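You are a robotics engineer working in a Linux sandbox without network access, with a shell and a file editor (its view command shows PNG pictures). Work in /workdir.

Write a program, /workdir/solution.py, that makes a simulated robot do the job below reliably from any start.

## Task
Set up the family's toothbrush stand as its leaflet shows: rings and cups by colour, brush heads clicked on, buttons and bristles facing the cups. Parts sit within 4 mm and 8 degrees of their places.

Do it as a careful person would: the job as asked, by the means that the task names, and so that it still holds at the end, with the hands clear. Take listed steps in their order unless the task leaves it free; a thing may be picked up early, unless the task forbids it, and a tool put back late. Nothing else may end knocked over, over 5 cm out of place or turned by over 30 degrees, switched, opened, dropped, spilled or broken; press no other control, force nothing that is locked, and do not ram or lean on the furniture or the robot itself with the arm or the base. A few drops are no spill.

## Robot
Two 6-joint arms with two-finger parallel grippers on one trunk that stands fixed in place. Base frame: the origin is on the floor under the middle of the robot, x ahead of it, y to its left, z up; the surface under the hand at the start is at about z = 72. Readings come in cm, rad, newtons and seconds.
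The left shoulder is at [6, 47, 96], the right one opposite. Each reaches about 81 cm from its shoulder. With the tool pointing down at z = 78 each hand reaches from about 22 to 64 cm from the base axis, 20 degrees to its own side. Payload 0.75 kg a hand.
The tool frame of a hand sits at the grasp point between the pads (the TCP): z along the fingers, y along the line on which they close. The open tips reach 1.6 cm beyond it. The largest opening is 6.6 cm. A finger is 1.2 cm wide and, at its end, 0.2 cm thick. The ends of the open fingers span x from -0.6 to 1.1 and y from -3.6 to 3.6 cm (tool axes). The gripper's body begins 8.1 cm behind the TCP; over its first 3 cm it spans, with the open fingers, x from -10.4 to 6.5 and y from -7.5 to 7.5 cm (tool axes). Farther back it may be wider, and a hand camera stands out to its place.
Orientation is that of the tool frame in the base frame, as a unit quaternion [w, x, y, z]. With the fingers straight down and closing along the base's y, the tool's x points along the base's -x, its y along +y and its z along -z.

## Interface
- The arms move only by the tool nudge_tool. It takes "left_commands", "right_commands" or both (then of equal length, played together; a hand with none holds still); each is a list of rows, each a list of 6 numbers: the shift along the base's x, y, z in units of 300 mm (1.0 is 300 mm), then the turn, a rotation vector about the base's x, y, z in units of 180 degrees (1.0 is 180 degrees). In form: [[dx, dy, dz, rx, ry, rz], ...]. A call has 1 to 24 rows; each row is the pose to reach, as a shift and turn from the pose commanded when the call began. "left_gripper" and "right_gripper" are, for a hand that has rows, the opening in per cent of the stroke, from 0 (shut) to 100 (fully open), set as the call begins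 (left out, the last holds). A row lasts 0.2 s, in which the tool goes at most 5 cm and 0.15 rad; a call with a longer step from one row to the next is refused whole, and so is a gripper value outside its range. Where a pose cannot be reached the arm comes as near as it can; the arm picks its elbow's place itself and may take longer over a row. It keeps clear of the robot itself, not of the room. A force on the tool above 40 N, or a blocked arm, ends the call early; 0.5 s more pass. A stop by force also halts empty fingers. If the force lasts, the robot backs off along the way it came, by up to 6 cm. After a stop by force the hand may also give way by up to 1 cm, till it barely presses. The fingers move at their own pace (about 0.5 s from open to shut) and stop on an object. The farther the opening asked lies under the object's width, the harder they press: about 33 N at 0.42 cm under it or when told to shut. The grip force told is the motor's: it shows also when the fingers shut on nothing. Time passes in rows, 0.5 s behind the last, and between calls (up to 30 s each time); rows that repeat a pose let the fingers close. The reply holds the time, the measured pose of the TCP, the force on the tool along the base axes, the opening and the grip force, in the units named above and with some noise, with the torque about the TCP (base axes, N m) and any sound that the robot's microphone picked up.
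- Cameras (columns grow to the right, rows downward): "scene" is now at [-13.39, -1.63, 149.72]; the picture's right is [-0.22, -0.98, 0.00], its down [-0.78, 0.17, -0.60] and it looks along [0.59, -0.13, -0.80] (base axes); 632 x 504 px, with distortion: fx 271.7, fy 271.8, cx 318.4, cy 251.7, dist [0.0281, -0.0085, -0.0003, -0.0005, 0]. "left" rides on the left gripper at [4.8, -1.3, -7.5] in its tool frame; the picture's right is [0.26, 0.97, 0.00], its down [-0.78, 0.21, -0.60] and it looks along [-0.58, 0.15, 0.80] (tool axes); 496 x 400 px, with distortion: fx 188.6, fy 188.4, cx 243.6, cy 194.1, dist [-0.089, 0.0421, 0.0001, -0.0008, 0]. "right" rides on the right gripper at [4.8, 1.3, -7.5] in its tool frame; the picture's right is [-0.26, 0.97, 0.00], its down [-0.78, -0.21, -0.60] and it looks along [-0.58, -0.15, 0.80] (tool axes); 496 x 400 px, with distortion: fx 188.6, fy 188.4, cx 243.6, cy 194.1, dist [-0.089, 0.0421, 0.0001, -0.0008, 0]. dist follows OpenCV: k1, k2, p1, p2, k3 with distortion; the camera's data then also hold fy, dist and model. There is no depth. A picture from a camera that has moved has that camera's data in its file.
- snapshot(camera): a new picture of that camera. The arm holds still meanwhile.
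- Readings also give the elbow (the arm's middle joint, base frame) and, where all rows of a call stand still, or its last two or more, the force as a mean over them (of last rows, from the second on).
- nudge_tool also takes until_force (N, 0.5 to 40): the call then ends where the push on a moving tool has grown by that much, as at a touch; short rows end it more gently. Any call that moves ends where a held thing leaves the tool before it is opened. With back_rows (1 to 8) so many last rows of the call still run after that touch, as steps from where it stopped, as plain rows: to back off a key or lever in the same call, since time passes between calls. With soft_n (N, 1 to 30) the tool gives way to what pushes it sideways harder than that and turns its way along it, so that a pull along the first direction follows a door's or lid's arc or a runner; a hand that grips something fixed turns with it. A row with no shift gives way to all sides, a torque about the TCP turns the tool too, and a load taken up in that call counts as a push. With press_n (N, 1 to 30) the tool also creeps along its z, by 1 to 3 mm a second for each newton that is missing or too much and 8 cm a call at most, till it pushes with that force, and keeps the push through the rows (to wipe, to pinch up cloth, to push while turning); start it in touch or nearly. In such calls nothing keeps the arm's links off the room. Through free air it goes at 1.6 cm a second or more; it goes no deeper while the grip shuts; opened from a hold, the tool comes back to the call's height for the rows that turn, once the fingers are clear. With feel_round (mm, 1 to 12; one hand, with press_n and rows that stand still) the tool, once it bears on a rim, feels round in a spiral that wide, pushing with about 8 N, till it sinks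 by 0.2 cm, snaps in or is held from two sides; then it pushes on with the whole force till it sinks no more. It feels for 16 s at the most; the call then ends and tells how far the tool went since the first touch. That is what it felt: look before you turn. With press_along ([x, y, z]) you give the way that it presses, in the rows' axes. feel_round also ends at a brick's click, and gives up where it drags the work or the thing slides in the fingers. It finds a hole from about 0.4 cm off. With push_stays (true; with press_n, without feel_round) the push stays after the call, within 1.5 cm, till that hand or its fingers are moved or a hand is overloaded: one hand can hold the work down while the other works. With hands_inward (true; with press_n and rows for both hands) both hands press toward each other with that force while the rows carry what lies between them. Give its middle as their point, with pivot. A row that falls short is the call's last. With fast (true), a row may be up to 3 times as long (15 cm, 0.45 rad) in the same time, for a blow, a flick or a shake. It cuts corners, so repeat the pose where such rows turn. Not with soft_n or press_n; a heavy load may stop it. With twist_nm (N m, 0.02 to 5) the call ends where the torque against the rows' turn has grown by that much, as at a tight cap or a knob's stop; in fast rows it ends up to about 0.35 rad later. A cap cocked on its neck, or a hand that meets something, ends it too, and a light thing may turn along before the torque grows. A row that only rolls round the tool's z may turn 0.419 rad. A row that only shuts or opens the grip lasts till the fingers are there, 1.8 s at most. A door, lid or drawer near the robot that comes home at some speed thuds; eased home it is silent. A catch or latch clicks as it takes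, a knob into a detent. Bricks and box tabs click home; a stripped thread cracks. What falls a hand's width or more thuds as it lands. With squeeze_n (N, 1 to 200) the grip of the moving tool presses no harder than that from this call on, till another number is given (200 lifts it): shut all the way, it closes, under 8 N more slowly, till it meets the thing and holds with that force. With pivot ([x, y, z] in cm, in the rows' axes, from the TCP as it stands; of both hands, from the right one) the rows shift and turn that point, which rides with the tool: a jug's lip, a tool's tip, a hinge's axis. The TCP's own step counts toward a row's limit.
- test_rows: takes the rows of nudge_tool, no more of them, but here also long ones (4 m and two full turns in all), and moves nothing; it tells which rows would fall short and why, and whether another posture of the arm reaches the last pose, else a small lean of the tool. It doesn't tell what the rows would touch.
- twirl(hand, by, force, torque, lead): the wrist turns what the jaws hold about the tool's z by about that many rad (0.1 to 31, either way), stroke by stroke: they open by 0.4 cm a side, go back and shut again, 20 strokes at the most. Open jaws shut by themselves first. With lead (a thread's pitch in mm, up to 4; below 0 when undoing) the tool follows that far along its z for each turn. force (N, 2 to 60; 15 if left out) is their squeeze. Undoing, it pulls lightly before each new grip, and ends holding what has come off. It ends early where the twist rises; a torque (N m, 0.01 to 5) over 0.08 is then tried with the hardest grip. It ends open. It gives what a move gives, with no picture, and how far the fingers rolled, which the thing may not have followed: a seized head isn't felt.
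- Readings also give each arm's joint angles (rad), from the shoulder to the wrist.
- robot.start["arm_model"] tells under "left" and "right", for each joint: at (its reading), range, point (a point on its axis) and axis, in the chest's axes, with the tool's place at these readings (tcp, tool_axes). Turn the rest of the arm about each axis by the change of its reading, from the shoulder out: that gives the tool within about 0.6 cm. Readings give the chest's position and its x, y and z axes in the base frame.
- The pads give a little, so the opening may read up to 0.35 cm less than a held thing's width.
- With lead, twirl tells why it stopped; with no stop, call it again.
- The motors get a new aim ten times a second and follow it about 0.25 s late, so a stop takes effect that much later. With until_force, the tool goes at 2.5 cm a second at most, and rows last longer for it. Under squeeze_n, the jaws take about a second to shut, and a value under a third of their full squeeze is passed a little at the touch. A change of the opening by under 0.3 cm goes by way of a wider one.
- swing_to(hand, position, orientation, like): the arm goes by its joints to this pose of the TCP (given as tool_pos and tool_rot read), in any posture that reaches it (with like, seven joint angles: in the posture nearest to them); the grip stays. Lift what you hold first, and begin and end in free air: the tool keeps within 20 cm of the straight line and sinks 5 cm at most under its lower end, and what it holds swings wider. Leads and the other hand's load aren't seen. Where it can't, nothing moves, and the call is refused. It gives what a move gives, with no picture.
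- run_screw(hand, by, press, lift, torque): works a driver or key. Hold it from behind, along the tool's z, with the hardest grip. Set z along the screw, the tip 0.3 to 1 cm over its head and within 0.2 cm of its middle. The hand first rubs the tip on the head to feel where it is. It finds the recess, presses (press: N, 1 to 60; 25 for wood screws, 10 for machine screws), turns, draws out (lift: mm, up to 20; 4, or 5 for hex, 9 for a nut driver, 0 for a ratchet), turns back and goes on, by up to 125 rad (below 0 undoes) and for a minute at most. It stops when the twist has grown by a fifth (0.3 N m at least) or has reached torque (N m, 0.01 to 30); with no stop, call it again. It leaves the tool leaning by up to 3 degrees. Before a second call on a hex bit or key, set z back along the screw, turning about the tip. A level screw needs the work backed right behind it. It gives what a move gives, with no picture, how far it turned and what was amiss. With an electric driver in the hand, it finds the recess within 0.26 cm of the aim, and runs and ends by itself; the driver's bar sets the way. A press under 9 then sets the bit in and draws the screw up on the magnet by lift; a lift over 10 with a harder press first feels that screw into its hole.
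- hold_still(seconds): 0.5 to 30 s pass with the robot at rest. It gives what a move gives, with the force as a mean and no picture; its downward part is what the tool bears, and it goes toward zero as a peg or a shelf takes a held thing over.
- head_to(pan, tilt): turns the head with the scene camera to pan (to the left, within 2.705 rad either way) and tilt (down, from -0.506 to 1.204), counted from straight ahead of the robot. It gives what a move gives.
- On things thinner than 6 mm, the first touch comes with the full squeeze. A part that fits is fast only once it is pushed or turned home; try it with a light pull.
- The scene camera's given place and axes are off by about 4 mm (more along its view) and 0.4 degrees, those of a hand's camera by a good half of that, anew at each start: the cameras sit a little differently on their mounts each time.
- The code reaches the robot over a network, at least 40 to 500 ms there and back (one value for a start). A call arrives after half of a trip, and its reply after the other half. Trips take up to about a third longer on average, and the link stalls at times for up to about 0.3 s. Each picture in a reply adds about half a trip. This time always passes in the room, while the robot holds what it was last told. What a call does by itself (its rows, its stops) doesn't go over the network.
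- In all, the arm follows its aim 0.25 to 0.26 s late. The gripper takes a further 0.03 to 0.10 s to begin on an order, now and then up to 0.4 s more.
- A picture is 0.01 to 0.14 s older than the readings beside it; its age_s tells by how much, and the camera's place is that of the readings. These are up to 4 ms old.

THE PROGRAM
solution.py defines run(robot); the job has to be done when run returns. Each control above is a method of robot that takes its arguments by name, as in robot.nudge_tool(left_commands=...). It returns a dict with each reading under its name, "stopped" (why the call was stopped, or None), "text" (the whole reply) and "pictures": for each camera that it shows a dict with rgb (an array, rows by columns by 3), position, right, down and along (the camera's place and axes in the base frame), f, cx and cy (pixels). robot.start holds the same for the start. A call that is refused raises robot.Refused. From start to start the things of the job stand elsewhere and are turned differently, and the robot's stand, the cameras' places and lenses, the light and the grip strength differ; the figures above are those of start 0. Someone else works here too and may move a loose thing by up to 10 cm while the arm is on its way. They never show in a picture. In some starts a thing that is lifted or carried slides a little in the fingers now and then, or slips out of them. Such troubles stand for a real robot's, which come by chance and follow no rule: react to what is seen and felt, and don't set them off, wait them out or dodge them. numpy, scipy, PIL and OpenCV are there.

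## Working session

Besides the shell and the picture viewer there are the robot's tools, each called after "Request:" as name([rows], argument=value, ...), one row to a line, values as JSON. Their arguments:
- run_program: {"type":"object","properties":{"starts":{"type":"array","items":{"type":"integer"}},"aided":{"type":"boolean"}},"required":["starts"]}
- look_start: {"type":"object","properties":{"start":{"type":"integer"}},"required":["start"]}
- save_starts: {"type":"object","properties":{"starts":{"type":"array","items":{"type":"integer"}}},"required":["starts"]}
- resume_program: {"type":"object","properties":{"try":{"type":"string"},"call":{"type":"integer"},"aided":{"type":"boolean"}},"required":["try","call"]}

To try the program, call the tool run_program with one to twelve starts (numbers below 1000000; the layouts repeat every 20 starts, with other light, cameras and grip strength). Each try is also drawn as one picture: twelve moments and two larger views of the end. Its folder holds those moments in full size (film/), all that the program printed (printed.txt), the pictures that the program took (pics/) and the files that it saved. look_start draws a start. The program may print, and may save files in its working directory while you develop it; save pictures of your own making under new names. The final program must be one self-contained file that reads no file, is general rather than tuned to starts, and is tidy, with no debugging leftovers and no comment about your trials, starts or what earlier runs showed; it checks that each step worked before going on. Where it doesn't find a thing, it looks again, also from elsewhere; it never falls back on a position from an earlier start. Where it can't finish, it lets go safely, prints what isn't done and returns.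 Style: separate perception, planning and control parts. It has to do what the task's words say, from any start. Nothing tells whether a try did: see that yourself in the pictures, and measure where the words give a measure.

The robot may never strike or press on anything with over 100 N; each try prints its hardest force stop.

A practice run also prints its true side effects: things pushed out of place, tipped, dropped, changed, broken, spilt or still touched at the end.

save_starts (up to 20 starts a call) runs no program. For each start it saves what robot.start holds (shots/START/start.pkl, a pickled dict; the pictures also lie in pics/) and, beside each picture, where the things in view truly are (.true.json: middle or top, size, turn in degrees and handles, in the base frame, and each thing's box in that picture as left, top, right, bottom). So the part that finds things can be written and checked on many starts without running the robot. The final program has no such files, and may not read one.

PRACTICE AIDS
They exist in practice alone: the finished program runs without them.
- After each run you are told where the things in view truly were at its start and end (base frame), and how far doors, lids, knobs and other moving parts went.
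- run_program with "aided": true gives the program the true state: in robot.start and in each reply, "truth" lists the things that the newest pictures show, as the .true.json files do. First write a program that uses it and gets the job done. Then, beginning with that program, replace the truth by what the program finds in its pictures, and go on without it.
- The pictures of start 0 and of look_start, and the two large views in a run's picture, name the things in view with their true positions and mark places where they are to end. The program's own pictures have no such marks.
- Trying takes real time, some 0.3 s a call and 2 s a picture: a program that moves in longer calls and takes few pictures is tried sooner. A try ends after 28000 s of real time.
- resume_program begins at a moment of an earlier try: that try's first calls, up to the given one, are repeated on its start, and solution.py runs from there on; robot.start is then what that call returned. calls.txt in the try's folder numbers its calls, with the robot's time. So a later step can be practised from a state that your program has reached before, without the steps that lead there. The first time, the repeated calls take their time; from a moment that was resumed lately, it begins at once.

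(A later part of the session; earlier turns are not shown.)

```bash
cd /workdir && cat src/bb_shapes.py
```

```text
# ======================================================================================
# The shapes of the parts and of the gripper
# ======================================================================================

def circle(centre, radius, count=36):
    """Points of a level circle, and their tangents."""
    angle = (np.arange(count) + 0.5) * 2 * np.pi / count
    spoke = np.c_[np.cos(angle), np.sin(angle), np.zeros(count)]
    return centre + radius * spoke, np.cross(UP, spoke)


def line(a, b, count):
    a, b = np.array(a, float), np.array(b, float)
    share = (np.arange(count)[:, None] + 0.5) / count
    return a + (b - a) * share, np.tile(unit(b - a), (count, 1))


def join(curves):
    return tuple(np.vstack(part) for part in zip(*curves))


class Shape:
    """A stack of oval sections along z, with its foot at the origin and its front toward +x.

    A section is (z, radius) or (z, half depth, half width, forward offset).  rims are the
    circles (z, radius) and seams the straight lines that show as edges besides the outline.
    plain is the range of z in which the shape is smooth and of one colour.
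    """

    def __init__(self, kind, sections, rims=(), seams=(), bore=None, step=0.25, plain=(0, 99), mark=None):
        self.kind, self.bore, self.plain, self.mark = kind, bore, plain, mark
        self.sections = np.array([s if len(s) == 4 else (s[0], s[1], s[1], 0) for s in sections], float)
        self.height = self.sections[-1, 0]
        self.radius = (self.sections[:, 1:3].max(axis=1) + np.abs(self.sections[:, 3])).max()
        self.middle = UP * self.height / 2
        self.extent = np.hypot(self.radius, self.height / 2)
        rows, slopes = [], []
        for low, high in zip(self.sections, self.sections[1:]):
            if high[0] - low[0] > 0.3 and low[0] < plain[1]:
                count = max(3, int((high[0] - low[0]) / step))
                rows += [low + (high - low) * (i + 0.7) / (count + 0.4) for i in range(count)]
                slopes += [(high - low) / (high[0] - low[0])] * count
        self.rows, self.slopes = np.array(rows), np.array(slopes)
        self.creases = join([circle(UP * z, r, int(16 + 14 * r)) for z, r in rims] + [line(*s) for s in seams])
        self.cloud = self.skin(np.linspace(0, self.height, int(self.height / 0.6) + 2), int(4 + 7 * self.radius))

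    def section_at(self, z):
        return [np.interp(z, self.sections[:, 0], self.sections[:, i]) for i in (1, 2, 3)]

    def skin(self, heights, count):
        angle = np.arange(count) * 2 * np.pi / count
        depth, width, offset = (v[:, None] for v in self.section_at(np.asarray(heights)))
        x, y = offset + depth * np.cos(angle), width * np.sin(angle)
        return np.stack([x, y, np.asarray(heights)[:, None] + 0 * x], -1).reshape(-1, 3)

    def distance(self, points):
        """About how far points lie outside the shape, taken as filled."""
        z = points[..., 2]
        best = np.inf
        for level in (z, z - 0.8):
            level = np.clip(level, 0, self.height)
            depth, width, offset = self.section_at(level)
            x, y = points[..., 0] - offset, points[..., 1]
            side = np.hypot(x, y) * (1 - 1 / np.maximum(np.hypot(x / depth, y / width), 1e-6))
            side = np.where(side > 0, np.minimum(side, np.hypot(x, np.maximum(np.abs(y) - width, 0))), side)
            gap = np.abs(z - level)
            best = np.minimum(best, np.where(gap > 0, np.hypot(np.maximum(side, 0), gap), side))
        return best

    def contains(self, points, hollow, skin=0.04):
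        z = points[..., 2]
        depth, width, offset = self.section_at(z)
        x, y = points[..., 0] - offset, points[..., 1]
        solid = (z > skin) & (z < self.height - skin) & (np.hypot(x / (depth - skin), y / (width - skin)) < 1)
        if hollow and self.bore:
            solid &= np.hypot(x, y) > np.interp(z, *zip(*self.bore)) + skin * (z > self.bore[0][0])
        return solid

    def hides(self, points, eye):
        """Which of the points the shape hides from the eye; both in the shape's frame."""
        way = unit(eye - points)
        reach = 2 * self.extent * np.linspace(0.1, 1, 40) ** 2
        own = np.linalg.norm(points - self.middle, axis=1).max() < self.extent + 0.1
        if not own:
            level = np.maximum((way[:, :2] ** 2).sum(axis=1), 1e-6)
            nearest = np.clip(-(points[:, :2] * way[:, :2]).sum(axis=1) / level, 0, None)
            reach = nearest[:, None] + np.linspace(-1, 1, 15) * self.radius / np.sqrt(level)[:, None]
            reach = np.clip(reach, 0.15, np.linalg.norm(eye - points, axis=1)[:, None])
        return self.contains(points[:, None] + way[:, None] * np.atleast_2d(reach)[..., None], own).any(axis=1)

    def outline(self, eye):
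        """Where the sight lines from the eye graze the shape: points and tangents."""
        z, depth, width, offset = self.rows.T
        _, d_depth, d_width, d_offset = self.slopes.T
        angle = np.linspace(0, 2 * np.pi, 49)[:, None]
        cos, sin, rise = np.cos(angle), np.sin(angle), eye[2] - z
        facing = (width * cos * (eye[0] - offset - depth * cos - (d_offset + d_depth * cos) * rise)
                  + depth * sin * (eye[1] - width * sin - d_width * sin * rise))
        k, i = np.nonzero(facing[:-1] * facing[1:] < 0)
        at = (k + facing[k, i] / (facing[k, i] - facing[k + 1, i])) * 2 * np.pi / 48
        cos, sin = np.cos(at), np.sin(at)
        points = np.c_[offset[i] + depth[i] * cos, width[i] * sin, z[i]]
        return points, unit(np.c_[d_offset[i] + d_depth[i] * cos, d_width[i] * sin, np.ones(len(i))])

    def edges(self, eye):
        points, tangents = join([self.outline(eye), self.creases])
        seen = ~self.hides(points, eye)
        return points[seen], tangents[seen]


class Mark:
    """Patches of another colour that tell a part's front.

    Patches and what may hide them are studs that point forward (back, front, y, z, radius).  tone rates
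    pixels from 0 to 1 as being of the mark, within a window (half width, half height, distance from the axis).
    """

    def __init__(self, patches, others, window, tone):
        self.studs = np.array(patches + others, np.float32)
        self.patches, self.window, self.tone = len(patches), window, tone
        self.middle = UP * self.studs[:self.patches, 3].mean()

    def seen(self, eye, points):
        """Whether the sight lines through the points first meet a patch; all in the part's frame."""
        back, front, y, z, radius = (self.studs - np.r_[eye[0], eye, 0]).astype(np.float32).T[..., None, None]
        dx, dy, dz = np.moveaxis(points - eye + 1e-6, -1, 0).astype(np.float32)
        square = dy * dy + dz * dz
        nearest = (y * dy + z * dz) / square
        depth = nearest ** 2 - (y * y + z * z - radius ** 2) / square
        half = np.sqrt(np.maximum(depth, 0))
        enter = np.maximum(nearest - half, np.minimum(back / dx, front / dx))
        enter[(depth < 0) | (enter > np.minimum(nearest + half, np.maximum(back / dx, front / dx)))] = np.inf
        return enter[:self.patches].min(axis=0) < enter[self.patches:].min(axis=0)


def darkness(rgb):
    light = rgb.sum(axis=-1)
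    return 2.2 - 2.8 * light / np.percentile(light + 1, 80, axis=0)


def blueness(rgb):
    blue = (rgb[..., 2] - rgb[..., 0]) / (rgb[..., 0] + 100)
    return 1.8 * blue / max(np.percentile(blue, 96), 0.05) - 0.15


class Stand:
    """The stand, with its origin at the mouth of the middle socket and the cups' wells toward -x."""

    PLACES = (12.35, 5.15, -5.15, -12.35)
    SOCKET_FLOOR, DECK, WELL_FLOOR, TRAY, TABLE = -1.7, -1.0, -1.6, -2.3, -3.2
    FRONT, LABELS, WELLS, STEP, BACK, HALF_WIDTH = -11.3, -10.0, -6.4, -2.9, 2.8, 16.0
    middle = np.array([-3.0, 0, 0])

    def __init__(self):
        curves = [circle((0, 0, 0), 1.77)]
        for y in self.PLACES:
            curves += [circle((0, y, 0), 1.57), circle((0, y, 0), 1.96), circle((self.WELLS, y, self.DECK), 2.5)]
            corners = [(self.LABELS + 0.6 * a, y + 2.2 * b, self.DECK) for a, b in ((1, 1), (1, -1), (-1, -1), (-1, 1))]
            curves += [line(a, b, 8) for a, b in zip(corners, corners[1:] + corners)]
        self.creases = join(curves)

    def top(self, points, margin=0.0):
        x, inside = points[..., 0], np.abs(points[..., 1]) < self.HALF_WIDTH + margin
        inside &= (x > self.FRONT - margin) & (x < self.BACK + margin)
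        return np.where(inside, np.where(x > self.STEP - margin, 0, self.DECK), -np.inf)

    def edges(self, eye):
        return self.creases


COLOURS = ("blue", "pink", "green", "yellow")
STAND = Stand()
SHOULDER, NECK_TOP, CLICK, CAP = 11.8, 12.7, 0.9, 2.5
BUTTON = Mark([(1.15, 1.28, -0.02, 8.3, 0.5)], [(-1.1, 1.1, 0, 8.3, 1.2)], (0.95, 1.0, 0.8), darkness)
BRISTLES = Mark([(0.2, 1.04, y, z, 0.15) for y in (-0.3, 0, 0.3) for z in (6.2, 6.9)],
                [(0.2, 1.04, y, 6.55, 0.15) for y in (-0.3, 0, 0.3)] + [(0.2, 1.04, y, z, 0.15) for y in (-0.15, 0.15) for z in (5.85, 7.25)]
                + [(-0.3, 0.2, 0, z, 0.6) for z in (5.95, 6.5, 7)], (1.7, 1.5, 0), blueness)
HANDLE = Shape("handle", [(0, 1.27), (8, 1.27), (10.4, 1.245), (SHOULDER - 0.1, 1.19), (SHOULDER, 1.15), (SHOULDER + 0.01, 0.69),
                          (NECK_TOP - 0.1, 0.69), (NECK_TOP, 0.55), (NECK_TOP + 0.01, 0.18), (14.4, 0.18)],
               rims=[(0.03, 1.26), (SHOULDER - 0.03, 1.19), (SHOULDER + 0.02, 0.69), (NECK_TOP - 0.03, 0.63)], mark=BUTTON)
RING = Shape("ring", [(0, 1.16), (0.9, 1.16)], rims=[(0.02, 1.15), (0.88, 1.15), (0.8, 0.72)],
             bore=[(0, 0.72), (0.8, 0.72), (0.9, 0.82)], step=0.2)
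HEAD = Shape("head", [(0, 0.69), (1.85, 0.69), (3, 0.54), (4.1, 0.33), (5.3, 0.29), (5.5, 0.8, 0.6, 0.5), (7.3, 0.8, 0.6, 0.5),
                      (7.6, 0.25)], rims=[(0.02, 0.68)], step=0.2, plain=(0, 5.3), mark=BRISTLES)
TUBE = Shape("tube", [(0, 1.5), (CAP, 1.5), (4, 1.42, 1.56, 0), (8, 0.92, 1.9, 0), (12.7, 0.1, 2.25, 0)],
             rims=[(0.02, 1.49), (CAP, 1.5)], seams=[((0, -2.1, 12.7), (0, 2.1, 12.7), 16)], step=0.35, plain=(CAP, 12.7))
CUP = Shape("cup", [(0, 2.25), (7.8, 2.9)], rims=[(0.02, 2.24), (7.77, 2.9), (7.8, 2.72)],
            bore=[(0.3, -1), (0.31, 2.1), (7.8, 2.72)], step=0.3)


class Hand:
    """The gripper at a pose, as convex pieces."""

    FINGER = [[(x, y, 1.55) for x in (-0.12, 0.87) for y in (0, 0.15)]
              + [(1.45, 0, -1.2), (-0.65, 0, -1.2), (2.05, 0.35, -4.1), (1.95, 2.35, -3.9), (-1.6, 0.5, -6.1), (-1.6, 2.5, -6.1)],
              [(x, y, z) for x, z in ((2, -4), (2.5, -4.5), (2.7, -5.1), (2.5, -5.7), (2, -6.1), (-1, -6)) for y in (0.45, 2.5)],
              [(x, y, z) for x in (-1.5, 2) for y in (0.6, 2.65) for z in (-6, -8.5)]]
    PAD = [(x, y, z) for x in (-0.6, 0.9) for y in (0, 0.25) for z in (1.55, -1.2)]
    BODY = [((-3.2, 2.7), (-7.5, 7.5), (-8.1, -12)), ((-3.5, 3.5), (-4, 4), (-12, -16)),
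            ((-12.4, -3), (-2.5, 2.5), (-9, -15)), ((2.7, 6.5), (-3, 3), (-7.3, -10.5))]

    def __init__(self, tool, opening):
        self.tool, self.back = tool, inverse(tool)
        self.planes, self.firsts, corners = self.pieces(round(opening, 1))
        self.corners, self.opening = apply(tool, corners), opening

    def balls(self):
        """Balls (x, y, z, radius) that cover the hand."""
        balls = [(0.3, side * (self.opening / 2 + y), z, r) for side in (-1, 1) for y, z, r in ((0.3, 0, 1.6), (1, -3, 2.3), (1.5, -6.5, 3))]
        balls = np.array(balls + [(0, y, -10, 4.3) for y in (-5, 0, 5)] + [(4.6, 0, -9, 3.9), (-6, 0, -12, 4.5), (-10, 0, -12, 4.5), (0, 0, -15, 4.5)])
        return np.c_[apply(self.tool, balls[:, :3]), balls[:, 3]]

    @classmethod
    def fingers(cls, opening, more=()):
        return [(np.array(piece) + [0, opening / 2, 0]) * [1, side, 1] for piece in cls.FINGER + list(more) for side in (-1, 1)]

    @classmethod
    @cache
    def pieces(cls, opening):
        pieces = cls.fingers(opening, [cls.PAD]) + [np.array(list(itertools.product(*box))) for box in cls.BODY]
        planes = [np.unique(ConvexHull(piece).equations.round(4), axis=0) for piece in pieces]
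        return np.vstack(planes), np.cumsum([0] + [len(p) for p in planes[:-1]]), np.vstack(pieces)

    def heights(self, points):
        return apply(self.back, points) @ self.planes[:, :3].T + self.planes[:, 3]

    def distance(self, points):
        return np.maximum.reduceat(self.heights(points), self.firsts, axis=1).min(axis=1)

    def hides(self, points, eye):
        a, b = self.heights(points) - 0.08, self.heights(eye[None]) - 0.08
        cut = a / (a - b + 1e-9)
        enter = np.maximum.reduceat(np.where(a > 0, np.where(b > 0, 2, cut), 0), self.firsts, axis=1)
        leave = np.minimum.reduceat(np.where((b > 0) & (a <= 0), cut, 1), self.firsts, axis=1)
        return (enter < leave).any(axis=1)


class Balls:
    """Something bulky, such as an arm, as balls (x, y, z, radius)."""

    def __init__(self, balls):
        self.centres, self.radii = balls[:, :3], balls[:, 3]

    def hides(self, points, eye):
        way, offsets = points - eye, self.centres - eye
        share = np.clip(way @ offsets.T / (way ** 2).sum(axis=1)[:, None], 0, 1)
        return (np.linalg.norm(share[..., None] * way[:, None] - offsets, axis=-1) < self.radii).any(axis=1)


# ======================================================================================
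# What is known of the table
# ======================================================================================

class Part:
    """A thing of the job.  Its pose is None while it isn't found; place is its index on the stand.

    It is seated once it was seen to sit in its place, studied if its front was seen from close by before
    it was put there, and faint if a mere glance can't tell that it is there.  misses are the tool poses
    at which the fingers failed to get hold of it.
    """

    def __init__(self, shape, colour, pose=None, place=None):
        self.shape, self.colour, self.pose, self.place = shape, colour, pose, place
        self.seated = self.clicked = self.studied = self.faint = False
        self.misses = []

    def __str__(self):
        return self.shape.kind if self.colour == "pale" else f"{self.colour} {self.shape.kind}"

    @property
    def middle(self):
        return apply(self.pose, self.shape.middle)

    @property
    def cloud(self):
        return apply(self.pose, self.shape.cloud)

    def distance(self, points):
        return self.shape.distance(apply(inverse(self.pose), points))

    def hides(self, points, eye):
        back = inverse(self.pose)
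        return self.shape.hides(apply(back, points), apply(back, eye))


class World:
    """The stand, the tray, the parts, and points on everything else that stands about."""

    def __init__(self):
        self.stand = self.tray = self.tray_size = None
        self.clutter = self.pins = np.zeros((0, 3))
        self.parts = ([Part(HANDLE, "pale") for _ in COLOURS] + [Part(RING, c, place=i) for i, c in enumerate(COLOURS)]
                      + [Part(HEAD, "pale") for _ in COLOURS] + [Part(TUBE, "orange", place=0)]
                      + [Part(CUP, c, place=i) for i, c in enumerate(COLOURS)])

    def known(self, *but):
        return [part for part in self.parts if part.pose is not None and part not in but]

    def seated(self, shape, place):
        return next((p for p in self.parts if p.shape is shape and p.seated and p.place == place), None)

    def assign(self, part, place):
        for other in self.parts:
            if other.shape is part.shape and other.place == place:
                other.place = None
        part.place = place

    def bearer(self, part):
        """The handle that a ring or a head goes on."""
        return self.seated(HANDLE, part.place) if part.shape in (RING, HEAD) else None

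    def fixed(self, part):
        """A part and what turns with it."""
        return [part, self.bearer(part)] if part.clicked else [part]

    def has_place(self, shape, place):
        """Whether all that has to be on a place before this shape is there."""
        return place is not None and all(self.seated(below, place) for below in {RING: [HANDLE], HEAD: [HANDLE, RING]}.get(shape, []))

    def stack(self, part):
        """A part and the seated parts that make one brush with it, from the bottom up."""
        shapes = (HANDLE, RING, HEAD) if part.shape in (HANDLE, RING, HEAD) else (part.shape,)
        return list(filter(None, (part if shape is part.shape else self.seated(shape, part.place) for shape in shapes)))

    def on_stand(self, points, margin=0.0):
        return np.isfinite(STAND.top(apply(inverse(self.stand), points), margin))

    def inside_tray(self, points):
        """How far within the tray's edge the points lie."""
        return (self.tray_size - np.abs(apply(inverse(self.tray), points)[..., :2])).min(axis=-1)

    def tray_edge(self):
        """Balls (x, y, z, radius) along the tray's edge."""
        corners = np.c_[(self.tray_size - 0.2) * [(1, 1), (-1, 1), (-1, -1), (1, -1), (1, 1)], np.full(5, -0.3)]
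        points = apply(self.tray, join([line(a, b, 100) for a, b in itertools.pairwise(corners)])[0])
        return np.c_[points, np.full(len(points), 0.28)]

    def ground(self, points, margin=0.0):
        """The height of the table, the tray or the stand under the points."""
        below = np.where(self.inside_tray(points) > -margin, STAND.TRAY, STAND.TABLE)
        return self.stand[2, 3] + np.maximum(below, STAND.top(apply(inverse(self.stand), points), margin))

    def hides(self, points, eye):
        """Points in a socket or a well are out of sight."""
        return points[:, 2] < self.stand[2, 3] + STAND.top(apply(inverse(self.stand), points)) - 0.25

    def goal(self, part, place=None, bearer=None):
        """Where a part comes to rest, by the pose of what bears it: its handle or else the stand.

        A head that has yet to click on is lined up with its handle, for from then on they turn as one.
        """
        place = part.place if place is None else place
        if part.shape in (RING, HEAD):
            handle = self.seated(HANDLE, place).pose if bearer is None else bearer
            if part.shape is HEAD and not part.clicked:
                return upright(apply(handle, UP * (NECK_TOP + CLICK)), yaw_of(handle))
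            return upright(apply(handle, UP * (SHOULDER if part.shape is RING else NECK_TOP)), yaw_of(self.stand) + np.pi)
        y = STAND.PLACES[place]
        foot = {HANDLE: (0, y, STAND.SOCKET_FLOOR), TUBE: (0, 0, STAND.SOCKET_FLOOR), CUP: (STAND.WELLS, y, STAND.WELL_FLOOR)}
        return (self.stand if bearer is None else bearer) @ upright(foot[part.shape], np.pi)
```

```bash
cd /workdir && cat src/e_find.py
```

```text
# ======================================================================================
# Perception: finding the stand and the parts
# ======================================================================================

def balance_colours(views):
    """Sets each eye's gain so that the tray's grey mat looks the same to all."""
    middle = np.array([(x, y, 72.5) for x in range(32, 52) for y in range(-18, 19)], float)
    for eye in {view.eye for view in views}:
        rgb = np.vstack([sample(v.rgb, v.project(middle[v.sees(middle)])) for v in views if v.eye is eye]).astype(float)
        grey = rgb[(rgb[:, 0] < 1.08 * rgb[:, 2]) & (np.ptp(rgb, axis=1) < 0.25 * rgb[:, 1]) & (rgb[:, 1] > 55)]
        if len(grey) > 50:
            darker = grey[grey[:, 1] < 1.25 * np.percentile(grey[:, 1], 35)]
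            eye.gain = np.array([108, 113, 118]) / darker[:, 1].mean() / np.median(darker / darker[:, 1:2], axis=0)


def resting(shape, turn):
    """The pose in which a shape, turned about so, rests on the level z = 0 with its middle over the origin."""
    across = np.cross(UP, turn[:, 2])
    turns = [rotation(across * pitch) @ turn for pitch in rad(np.arange(-8, 9))]
    turn = min(turns, key=lambda t: t[2] @ shape.middle - (shape.cloud @ t[2]).min())
    return make_pose(np.r_[-turn[:2] @ shape.middle, -(shape.cloud @ turn[2]).min()], turn)


def contrast(within, round_about):
    return within / within.sum() - round_about / round_about.sum()


class Votes:
    """For each cell of a grid over the table, the share of the views that see each tint there."""

    CELL = 0.45

    def __init__(self, views, floor, layers):
        """floor gives the height of the lowest layer at the grid's points."""
        x, y = np.meshgrid(np.arange(18, 82, self.CELL), np.arange(-58, 54, self.CELL), indexing="ij")
        self.base = np.stack([x, y, 0 * x], -1)
        self.base[..., 2] = floor(self.base)
        self.cells = self.base + UP * self.CELL * np.arange(layers)[:, None, None, None]
        counts = np.zeros((len(TINTS),) + self.cells.shape[:3], np.uint8)
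        for view in views:
            tints = np.array([view.tints_at(layer) for layer in self.cells])
            for index, count in enumerate(counts):
                count += tints == index
        self.seen = len(views) - counts[0]
        self.shares = {name: count / (self.seen + np.float32(0.7)) for name, count in zip(TINTS, counts)}

    def match(self, tint, kernel):
        return sum(cv2.filter2D(layer, -1, weights, borderType=cv2.BORDER_CONSTANT)
                   for layer, weights in zip(self.shares[tint], kernel) if weights.any())

    def offsets(self, reach, layers):
        steps = np.arange(-int(reach / self.CELL), int(reach / self.CELL) + 1) * self.CELL
        z, x, y = np.meshgrid(np.arange(layers) * self.CELL, steps, steps, indexing="ij")
        return np.stack([x, y, z], -1)

    def candidates(self, shape, tint, poses, count):
        """The best places for a shape that is of the tint within and of other tints round about."""
        scores = []
        for pose in poses:
            local = apply(inverse(pose), self.offsets(shape.extent + 1.5, len(self.cells)) + UP * self.CELL)
            distance = shape.distance(local)
            within = (distance < 0.02) & (local[..., 2] > shape.plain[0]) & (local[..., 2] < shape.plain[1])
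            round_about = (distance > 0.45) & (distance < 1.2)
            if shape is RING and pose[2, 2] > 0.9:
                within &= distance > -0.6
                round_about[2:] = False
            scores.append(self.match(tint, contrast(within, round_about)))
        best, which = np.max(scores, axis=0), np.argmax(scores, axis=0)
        peaks = np.argwhere(best >= cv2.dilate(best, np.ones((7, 7))))
        peaks = sorted(map(tuple, peaks), key=lambda cell: -best[cell])[:count]
        return [(best[cell], shifted(poses[which[cell]], self.base[cell] - UP * self.CELL)) for cell in peaks]

    def forget(self, part):
        near = np.linalg.norm(self.base[..., :2] - part.middle[:2], axis=-1) < part.shape.extent + 1
        cells = np.zeros(self.seen.shape, bool)
        cells[:, near] = part.distance(self.cells[:, near]) < 0.6
        self.shares[part.colour][cells] = 0

    def clutter(self, world):
        """Points on what else stands about: holders on the tray, cloths beside it and the leaflet behind it."""
        inside, local = world.inside_tray(self.base), apply(inverse(world.stand), self.base)
        holders = (self.shares["wood"][1] > 0.5) & (inside > 1.2) & ~world.on_stand(self.base, 1.0)
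        cloths = (sum(self.shares[tint][2] for tint in COLOURS) > 0.72) & (inside < -1)
        leaflet = (self.shares["pale"][1] > 0.7) & (inside < -2) & (local[..., 0] > 5) & (np.abs(local[..., 1]) < 20)
        for part in world.known():
            cloths &= part.distance(self.cells[2]) > 2
            leaflet &= part.distance(self.cells[1]) > 1.5
        leaflet = cv2.morphologyEx(leaflet.astype(np.uint8), cv2.MORPH_OPEN, np.ones((1, 9))) > 0
        leaflet &= ~np.roll(leaflet, 1, axis=0)
        lean = UP + 0.2 * world.stand[:3, 0]
        points = np.vstack([self.cells[1][holders], self.cells[5][cloths]] + [self.base[leaflet] + lean * z for z in range(22)])
        return points[np.unique(np.floor(points / 0.9), axis=0, return_index=True)[1]]


def find_stand(world, views):
    """Finds the stand by its rows of coloured labels and socket rims, and then the tray's outline."""
    votes = Votes(views, lambda points: 71.0, 15)
    x, y, _ = np.moveaxis(votes.offsets(3.5, 1)[0], -1, 0)
    label, rim, marks = np.maximum(np.abs(x) - 0.6, np.abs(y) - 2.2), np.abs(np.hypot(x, y) - 1.77) - 0.2, []
    for colour, place in zip(COLOURS, STAND.PLACES):
        for edge, ahead, lift in ((label, STAND.LABELS, 0), (rim, 0, 2)):
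            kernel = contrast(edge < 0, (edge > 0.4) & (edge < 1))
            answer = [cv2.filter2D(layer, -1, kernel) for layer in votes.shares[colour][lift:lift + 13]]
            marks.append((np.array([ahead, place, 0]), np.sqrt(np.maximum(answer, 0))))
    best = (0, None)
    for yaw in rad(np.arange(-36, 37, 2)):
        score = np.mean([np.roll(answer, np.rint(-rotation(UP * yaw) @ spot / votes.CELL).astype(int)[:2], axis=(1, 2))
                         for spot, answer in marks], axis=0)
        cell = np.unravel_index(score.argmax(), score.shape)
        if score[cell] > best[0]:
            best = score[cell], upright(votes.cells[cell] - UP * STAND.DECK, yaw)
    fit = Fit(STAND, best[1], views, freedom(0.3, (0, 0, 0.025))) if best[0] > 0.2 else None
    print("stand", best[0], fit and fit.support)  #DBG
    if not fit or fit.support < 0.3:
        raise Trouble("the stand wasn't found")
    world.stand = fit.pose
    votes = Votes(views, lambda points: world.stand[2, 3] + STAND.TRAY, 1)
    mat = (votes.shares["mat"][0] > 0.3) | world.on_stand(votes.base)
    mat = cv2.morphologyEx(mat.astype(np.uint8), cv2.MORPH_OPEN, np.ones((5, 5)))
    _, regions, sizes, _ = cv2.connectedComponentsWithStats(mat)
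    local = apply(inverse(world.stand), votes.base[regions == 1 + sizes[1:, cv2.CC_STAT_AREA].argmax()])
    low, high = np.percentile(local, [0.3, 99.7], axis=0)
    world.tray, world.tray_size = world.stand @ make_pose((low + high) / 2), (high - low)[:2] / 2 + 1.15


def best_views(views, pose, shape, screens, count=7):
    points = apply(pose, shape.cloud[::max(1, len(shape.cloud) // 20)])
    worth = [v.sees(points, screens).mean() * v.focal / np.linalg.norm(v.position - points.mean(axis=0)) for v in views]
    return [views[i] for i in np.argsort(worth)[::-1][:count] if worth[i] > 0]


def screens_near(world, pose, *but):
    return [world] + [p for p in world.known(*but) if np.linalg.norm((p.middle - pose[:3, 3])[:2]) < 16]


def find_front(fit, shape, views, screens, **options):
    """Turns a fit to the shape's mark, if the views show it."""
    if shape.mark and fit.count:
        turned, fit.mark = turn_to_mark(shape, fit.pose, [fit.aligned(view) for view in views], screens, **options)
        if fit.mark > 0.3:
            fit.pose = turned
    return fit


def perches(world, shape, pose):
    """Other poses that a part found about at pose may have: at the tray's edge, a ring may lean on it or lie beside it."""
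    middle = apply(pose, shape.middle)
    if shape is RING and abs(world.inside_tray(middle)) < 2:
        local = apply(inverse(world.tray), middle)
        axis = np.argmax(np.abs(local[:2]) - world.tray_size)
        hinge = np.cross(UP, world.tray[:3, axis]) * np.sign(local[axis])
        for level, lean in ((STAND.TRAY, 0), (STAND.TABLE, 0), (STAND.TABLE, rad(27)), (STAND.TABLE, rad(42))):
            height = world.stand[2, 3] + level + shape.radius * np.sin(lean) + shape.middle[2] * np.cos(lean)
            yield make_pose((*middle[:2], height), rotation(hinge * lean)) @ make_pose(-shape.middle)


def play_of(world, part, pose, doubt, front):
    """The freedom of a part that rests about at pose."""
    shape = part.shape
    level = lean_of(pose) < 0.06 and (part.seated or not world.on_stand(pose[:3, 3], shape.radius))
    if shape is RING:
        level &= abs(world.inside_tray(pose[:3, 3])) > 1.5
        return freedom((doubt, doubt, 0.06 if level else 0.5 * doubt), np.array([1, 1, 0]) * (0.01 if level else 0.4 * doubt), pose[:3, :3])
    if level:
        return freedom((doubt, doubt, 0.06), (0.008, 0.008, 0.8 * doubt * (shape is TUBE and front)))
    return freedom(doubt, 0.3 * doubt * np.array([1, 1, 2 * (shape is TUBE and front)]), pose[:3, :3])


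def locate(world, part, pose, views, doubt=0.3, front=True):
    """Fits a part that rests about at pose."""
    shape, screens = part.shape, screens_near(world, pose, part)
    views = best_views(views, pose, shape, screens)
    fits = [Fit(shape, start, views, play_of(world, part, start, doubt, front), screens=screens)
            for start in (pose, *perches(world, shape, pose))]
    fit = max(fits, key=lambda fit: fit.support + 0.03 * (fit is fits[0] and part.pose is pose))
    return find_front(fit, shape, views, screens) if front else fit


def locate_held(world, part, tool, gripped, views):
    """Fits a part between the fingers, where it may have slid down or swung about their axis since it was gripped."""
    across, both = tool[:3, 1], len(views) > 1
    upward = unit(UP - across * across[2])
    columns = freedom((0.18 if both else 0.08, 0.08, 0.35), (0.012, 0.12 if both and part.shape is not HEAD else 0.04, 0.012),
                      np.c_[np.cross(across, upward), across, upward])
    if part.shape is TUBE and both:
        columns = np.c_[columns, np.r_[0, 0, 0, 0.1 * part.pose[:3, 2]]]
    options = dict(pivot=apply(tool, (0.3, 0, 0.6)), screens=screens_near(world, part.pose, part))
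    first = patient_fit(part.shape, tool @ gripped, views, columns, **options)
    last = Fit(part.shape, part.pose, views, columns, **options)
    return last if last.support > first.support + 0.04 else first


def roll_of_held(pose, view):
    """By how much a held head is turned about its axis from this pose, as the hand's own camera sees it; None if it can't."""
    if abs(bearing_of(view, pose)) > rad(38):
        return None
    view = view.moved(np.zeros(3), 0.001)
    view.blocked, view.screens = np.zeros_like(view.blocked), []
    fit = Fit(HEAD, pose, [view], freedom((0.02, 0.08, 0.02), (0.015, 0.005, 0.015), view.tool[:3, :3]), pivot=apply(pose, UP * 1.5))
    turned, merit = turn_to_mark(HEAD, fit.pose, [view], reach=rad(20), slide=0.32)
    return yaw_of(inverse(fit.pose) @ turned) if merit > 0.7 else None


def locate_goal(world, part, views):
    """Where the part's place is by these views, and the views aligned on what bears it."""
    handle, goal = world.bearer(part), world.goal(part)
    if handle:
        fit = Fit(HANDLE, handle.pose, views, freedom(0.25, (0.008, 0.008, 0)), screens=screens_near(world, goal, handle))
    else:
        fit = Fit(STAND, world.stand, views, freedom(0.25, (0, 0, 0.006)), pivot=goal[:3, 3], screens=screens_near(world, goal))
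    print("   goal fit %.2f n %d spread %.2f" % (fit.support, fit.count, fit.spread), (world.goal(part, bearer=fit.pose) - goal)[:3, 3].round(2), [s.round(2) for s in fit.slips.values()])  #DBG
    if fit.support < 0.25:
        return goal, views
    return world.goal(part, bearer=fit.pose), [fit.aligned(view) for view in views]


def locate_seated(world, part, views):
    """Fits a part that should sit in its place; its pose is told as it lies to what bears it."""
    goal, views = locate_goal(world, part, [view.moved(np.zeros(3), 0.2) for view in views])
    screens = screens_near(world, goal, part)
    lean = {RING: 0.1, HEAD: 0.015 if part.clicked else 0.05}.get(part.shape, 0.02)
    columns = freedom(0.2, (lean, lean, 0.1 * (part.shape is TUBE)))
    fit = patient_fit(part.shape, upright(goal[:3, 3], yaw_of(part.pose)), views, columns, screens=screens)
    find_front(fit, part.shape, views, screens, slide=0.48 if part.shape is HEAD else 0.08)
    fit.pose = shifted(fit.pose, (world.goal(part) - goal)[:3, 3])
    return fit


def presence(world, part, view):
    """The share of a part's outline that a view shows in the part's tint; None if the view can't tell."""
    shape = part.shape
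    cloud = shape.cloud[(shape.cloud[:, 2] >= shape.plain[0]) & (shape.cloud[:, 2] <= min(shape.plain[1], SHOULDER))]
    points = apply(part.pose, cloud[::max(1, len(cloud) // 60)])
    seen = view.sees(points, [world] + world.known(part))
    if seen.mean() < 0.6 or np.linalg.norm(view.position - part.middle) > view.focal * shape.radius / (6 if view.eye.chain else 1.8):
        return None
    tinted = cv2.dilate((view.tints == TINTS.index(part.colour)).astype(np.uint8), np.ones((3, 3)))
    return sample(tinted, view.project(points[seen]), cv2.INTER_NEAREST).mean()


def gone(world, parts, views):
    """Those of the parts that these views should show and don't."""
    shares = {part: [share for view in views if (share := presence(world, part, view)) is not None] for part in parts}
    if any(s and min(s) < 0.5 for s in shares.values()): print("   presence", " ".join("%s%s:%s" % (p.shape.kind[:2], p.colour[0].upper() * (p.colour != "pale"), "/".join("%.0f" % (x * 10) for x in s)) for p, s in shares.items() if s and min(s) < 0.5))  #DBG
    return [part for part, seen in shares.items() if seen and max(seen) < 0.25]


def standing_poses(shape):
    return [upright((0, 0, 0), rad(yaw)) for yaw in (range(0, 180, 20) if shape is TUBE else [0])]


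def lying_poses(shape):
    return [resting(shape, rotation(UP * rad(yaw)) @ rotation([0, np.pi / 2, 0])) for yaw in range(0, 360, 15)]


def apart(world, part, pose):
    """Whether no other part is known to be where this one would be."""
    return all(other.distance(apply(pose, part.shape.middle)) > 0 for other in world.known(part) if other is not world.bearer(part))


def weigh(world, part, score, pose, views):
    """How likely a part is about at a pose for which the colours give this score, and its fitted pose."""
    if score < 0.15:
        return 0, None
    fit = locate(world, part, pose, views)
    print("  cand", part, "%.2f sup %.2f mark %.2f n %d lean %.0f" % (score, fit.support, fit.mark, fit.count, np.degrees(lean_of(fit.pose))), fit.pose[:3, 3].round(1))  #DBG
    if fit.support < 0.3 or not apart(world, part, fit.pose):
        return 0, None
    return fit.merit + score / 2 - 0.2 * world.on_stand(pose[:3, 3]), fit.pose


def find_standing(world, part, votes, views):
    """The pose of a part that plainly stands on the tray or the table, or None."""
    options = votes.candidates(part.shape, part.colour, standing_poses(part.shape), 6)
    fits = (weigh(world, part, score, pose, views) for score, pose in options if not world.on_stand(pose[:3, 3]))
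    return next((pose for likelihood, pose in fits if likelihood > 0.65), None)


def find_anyhow(world, part, votes, views):
    """The likeliest pose of a part that may stand, lie or have dropped into its place, or None."""
    options = (votes.candidates(part.shape, part.colour, standing_poses(part.shape), 4)
               + votes.candidates(part.shape, part.colour, lying_poses(part.shape), 10))
    if world.has_place(part.shape, part.place):
        options.append((0.55, world.goal(part)))
    likelihood, pose = max((weigh(world, part, *option, views) for option in options), key=lambda fit: fit[0])
    return pose if likelihood > 0.52 else None


def find_parts(world, views):
    """Finds each loose part anew where it was or else anywhere, and notes what else is about."""
    for part in world.known():
        if not part.seated:
            fit = locate(world, part, part.pose, views)
            part.pose, part.faint = (fit.pose, part.faint) if fit.merit > 0.42 else (None, False)
    votes = Votes(views, lambda points: world.ground(points) + Votes.CELL, 34)
    for part in world.known():
        votes.forget(part)
    for find, shape in itertools.product((find_standing, find_anyhow), (CUP, TUBE, HANDLE, HEAD, RING)):
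        for part in world.parts:
            if part.shape is shape and part.pose is None:
                part.pose = find(world, part, votes, views)
                if part.pose is not None:
                    votes.forget(part)
    world.clutter = votes.clutter(world)
```

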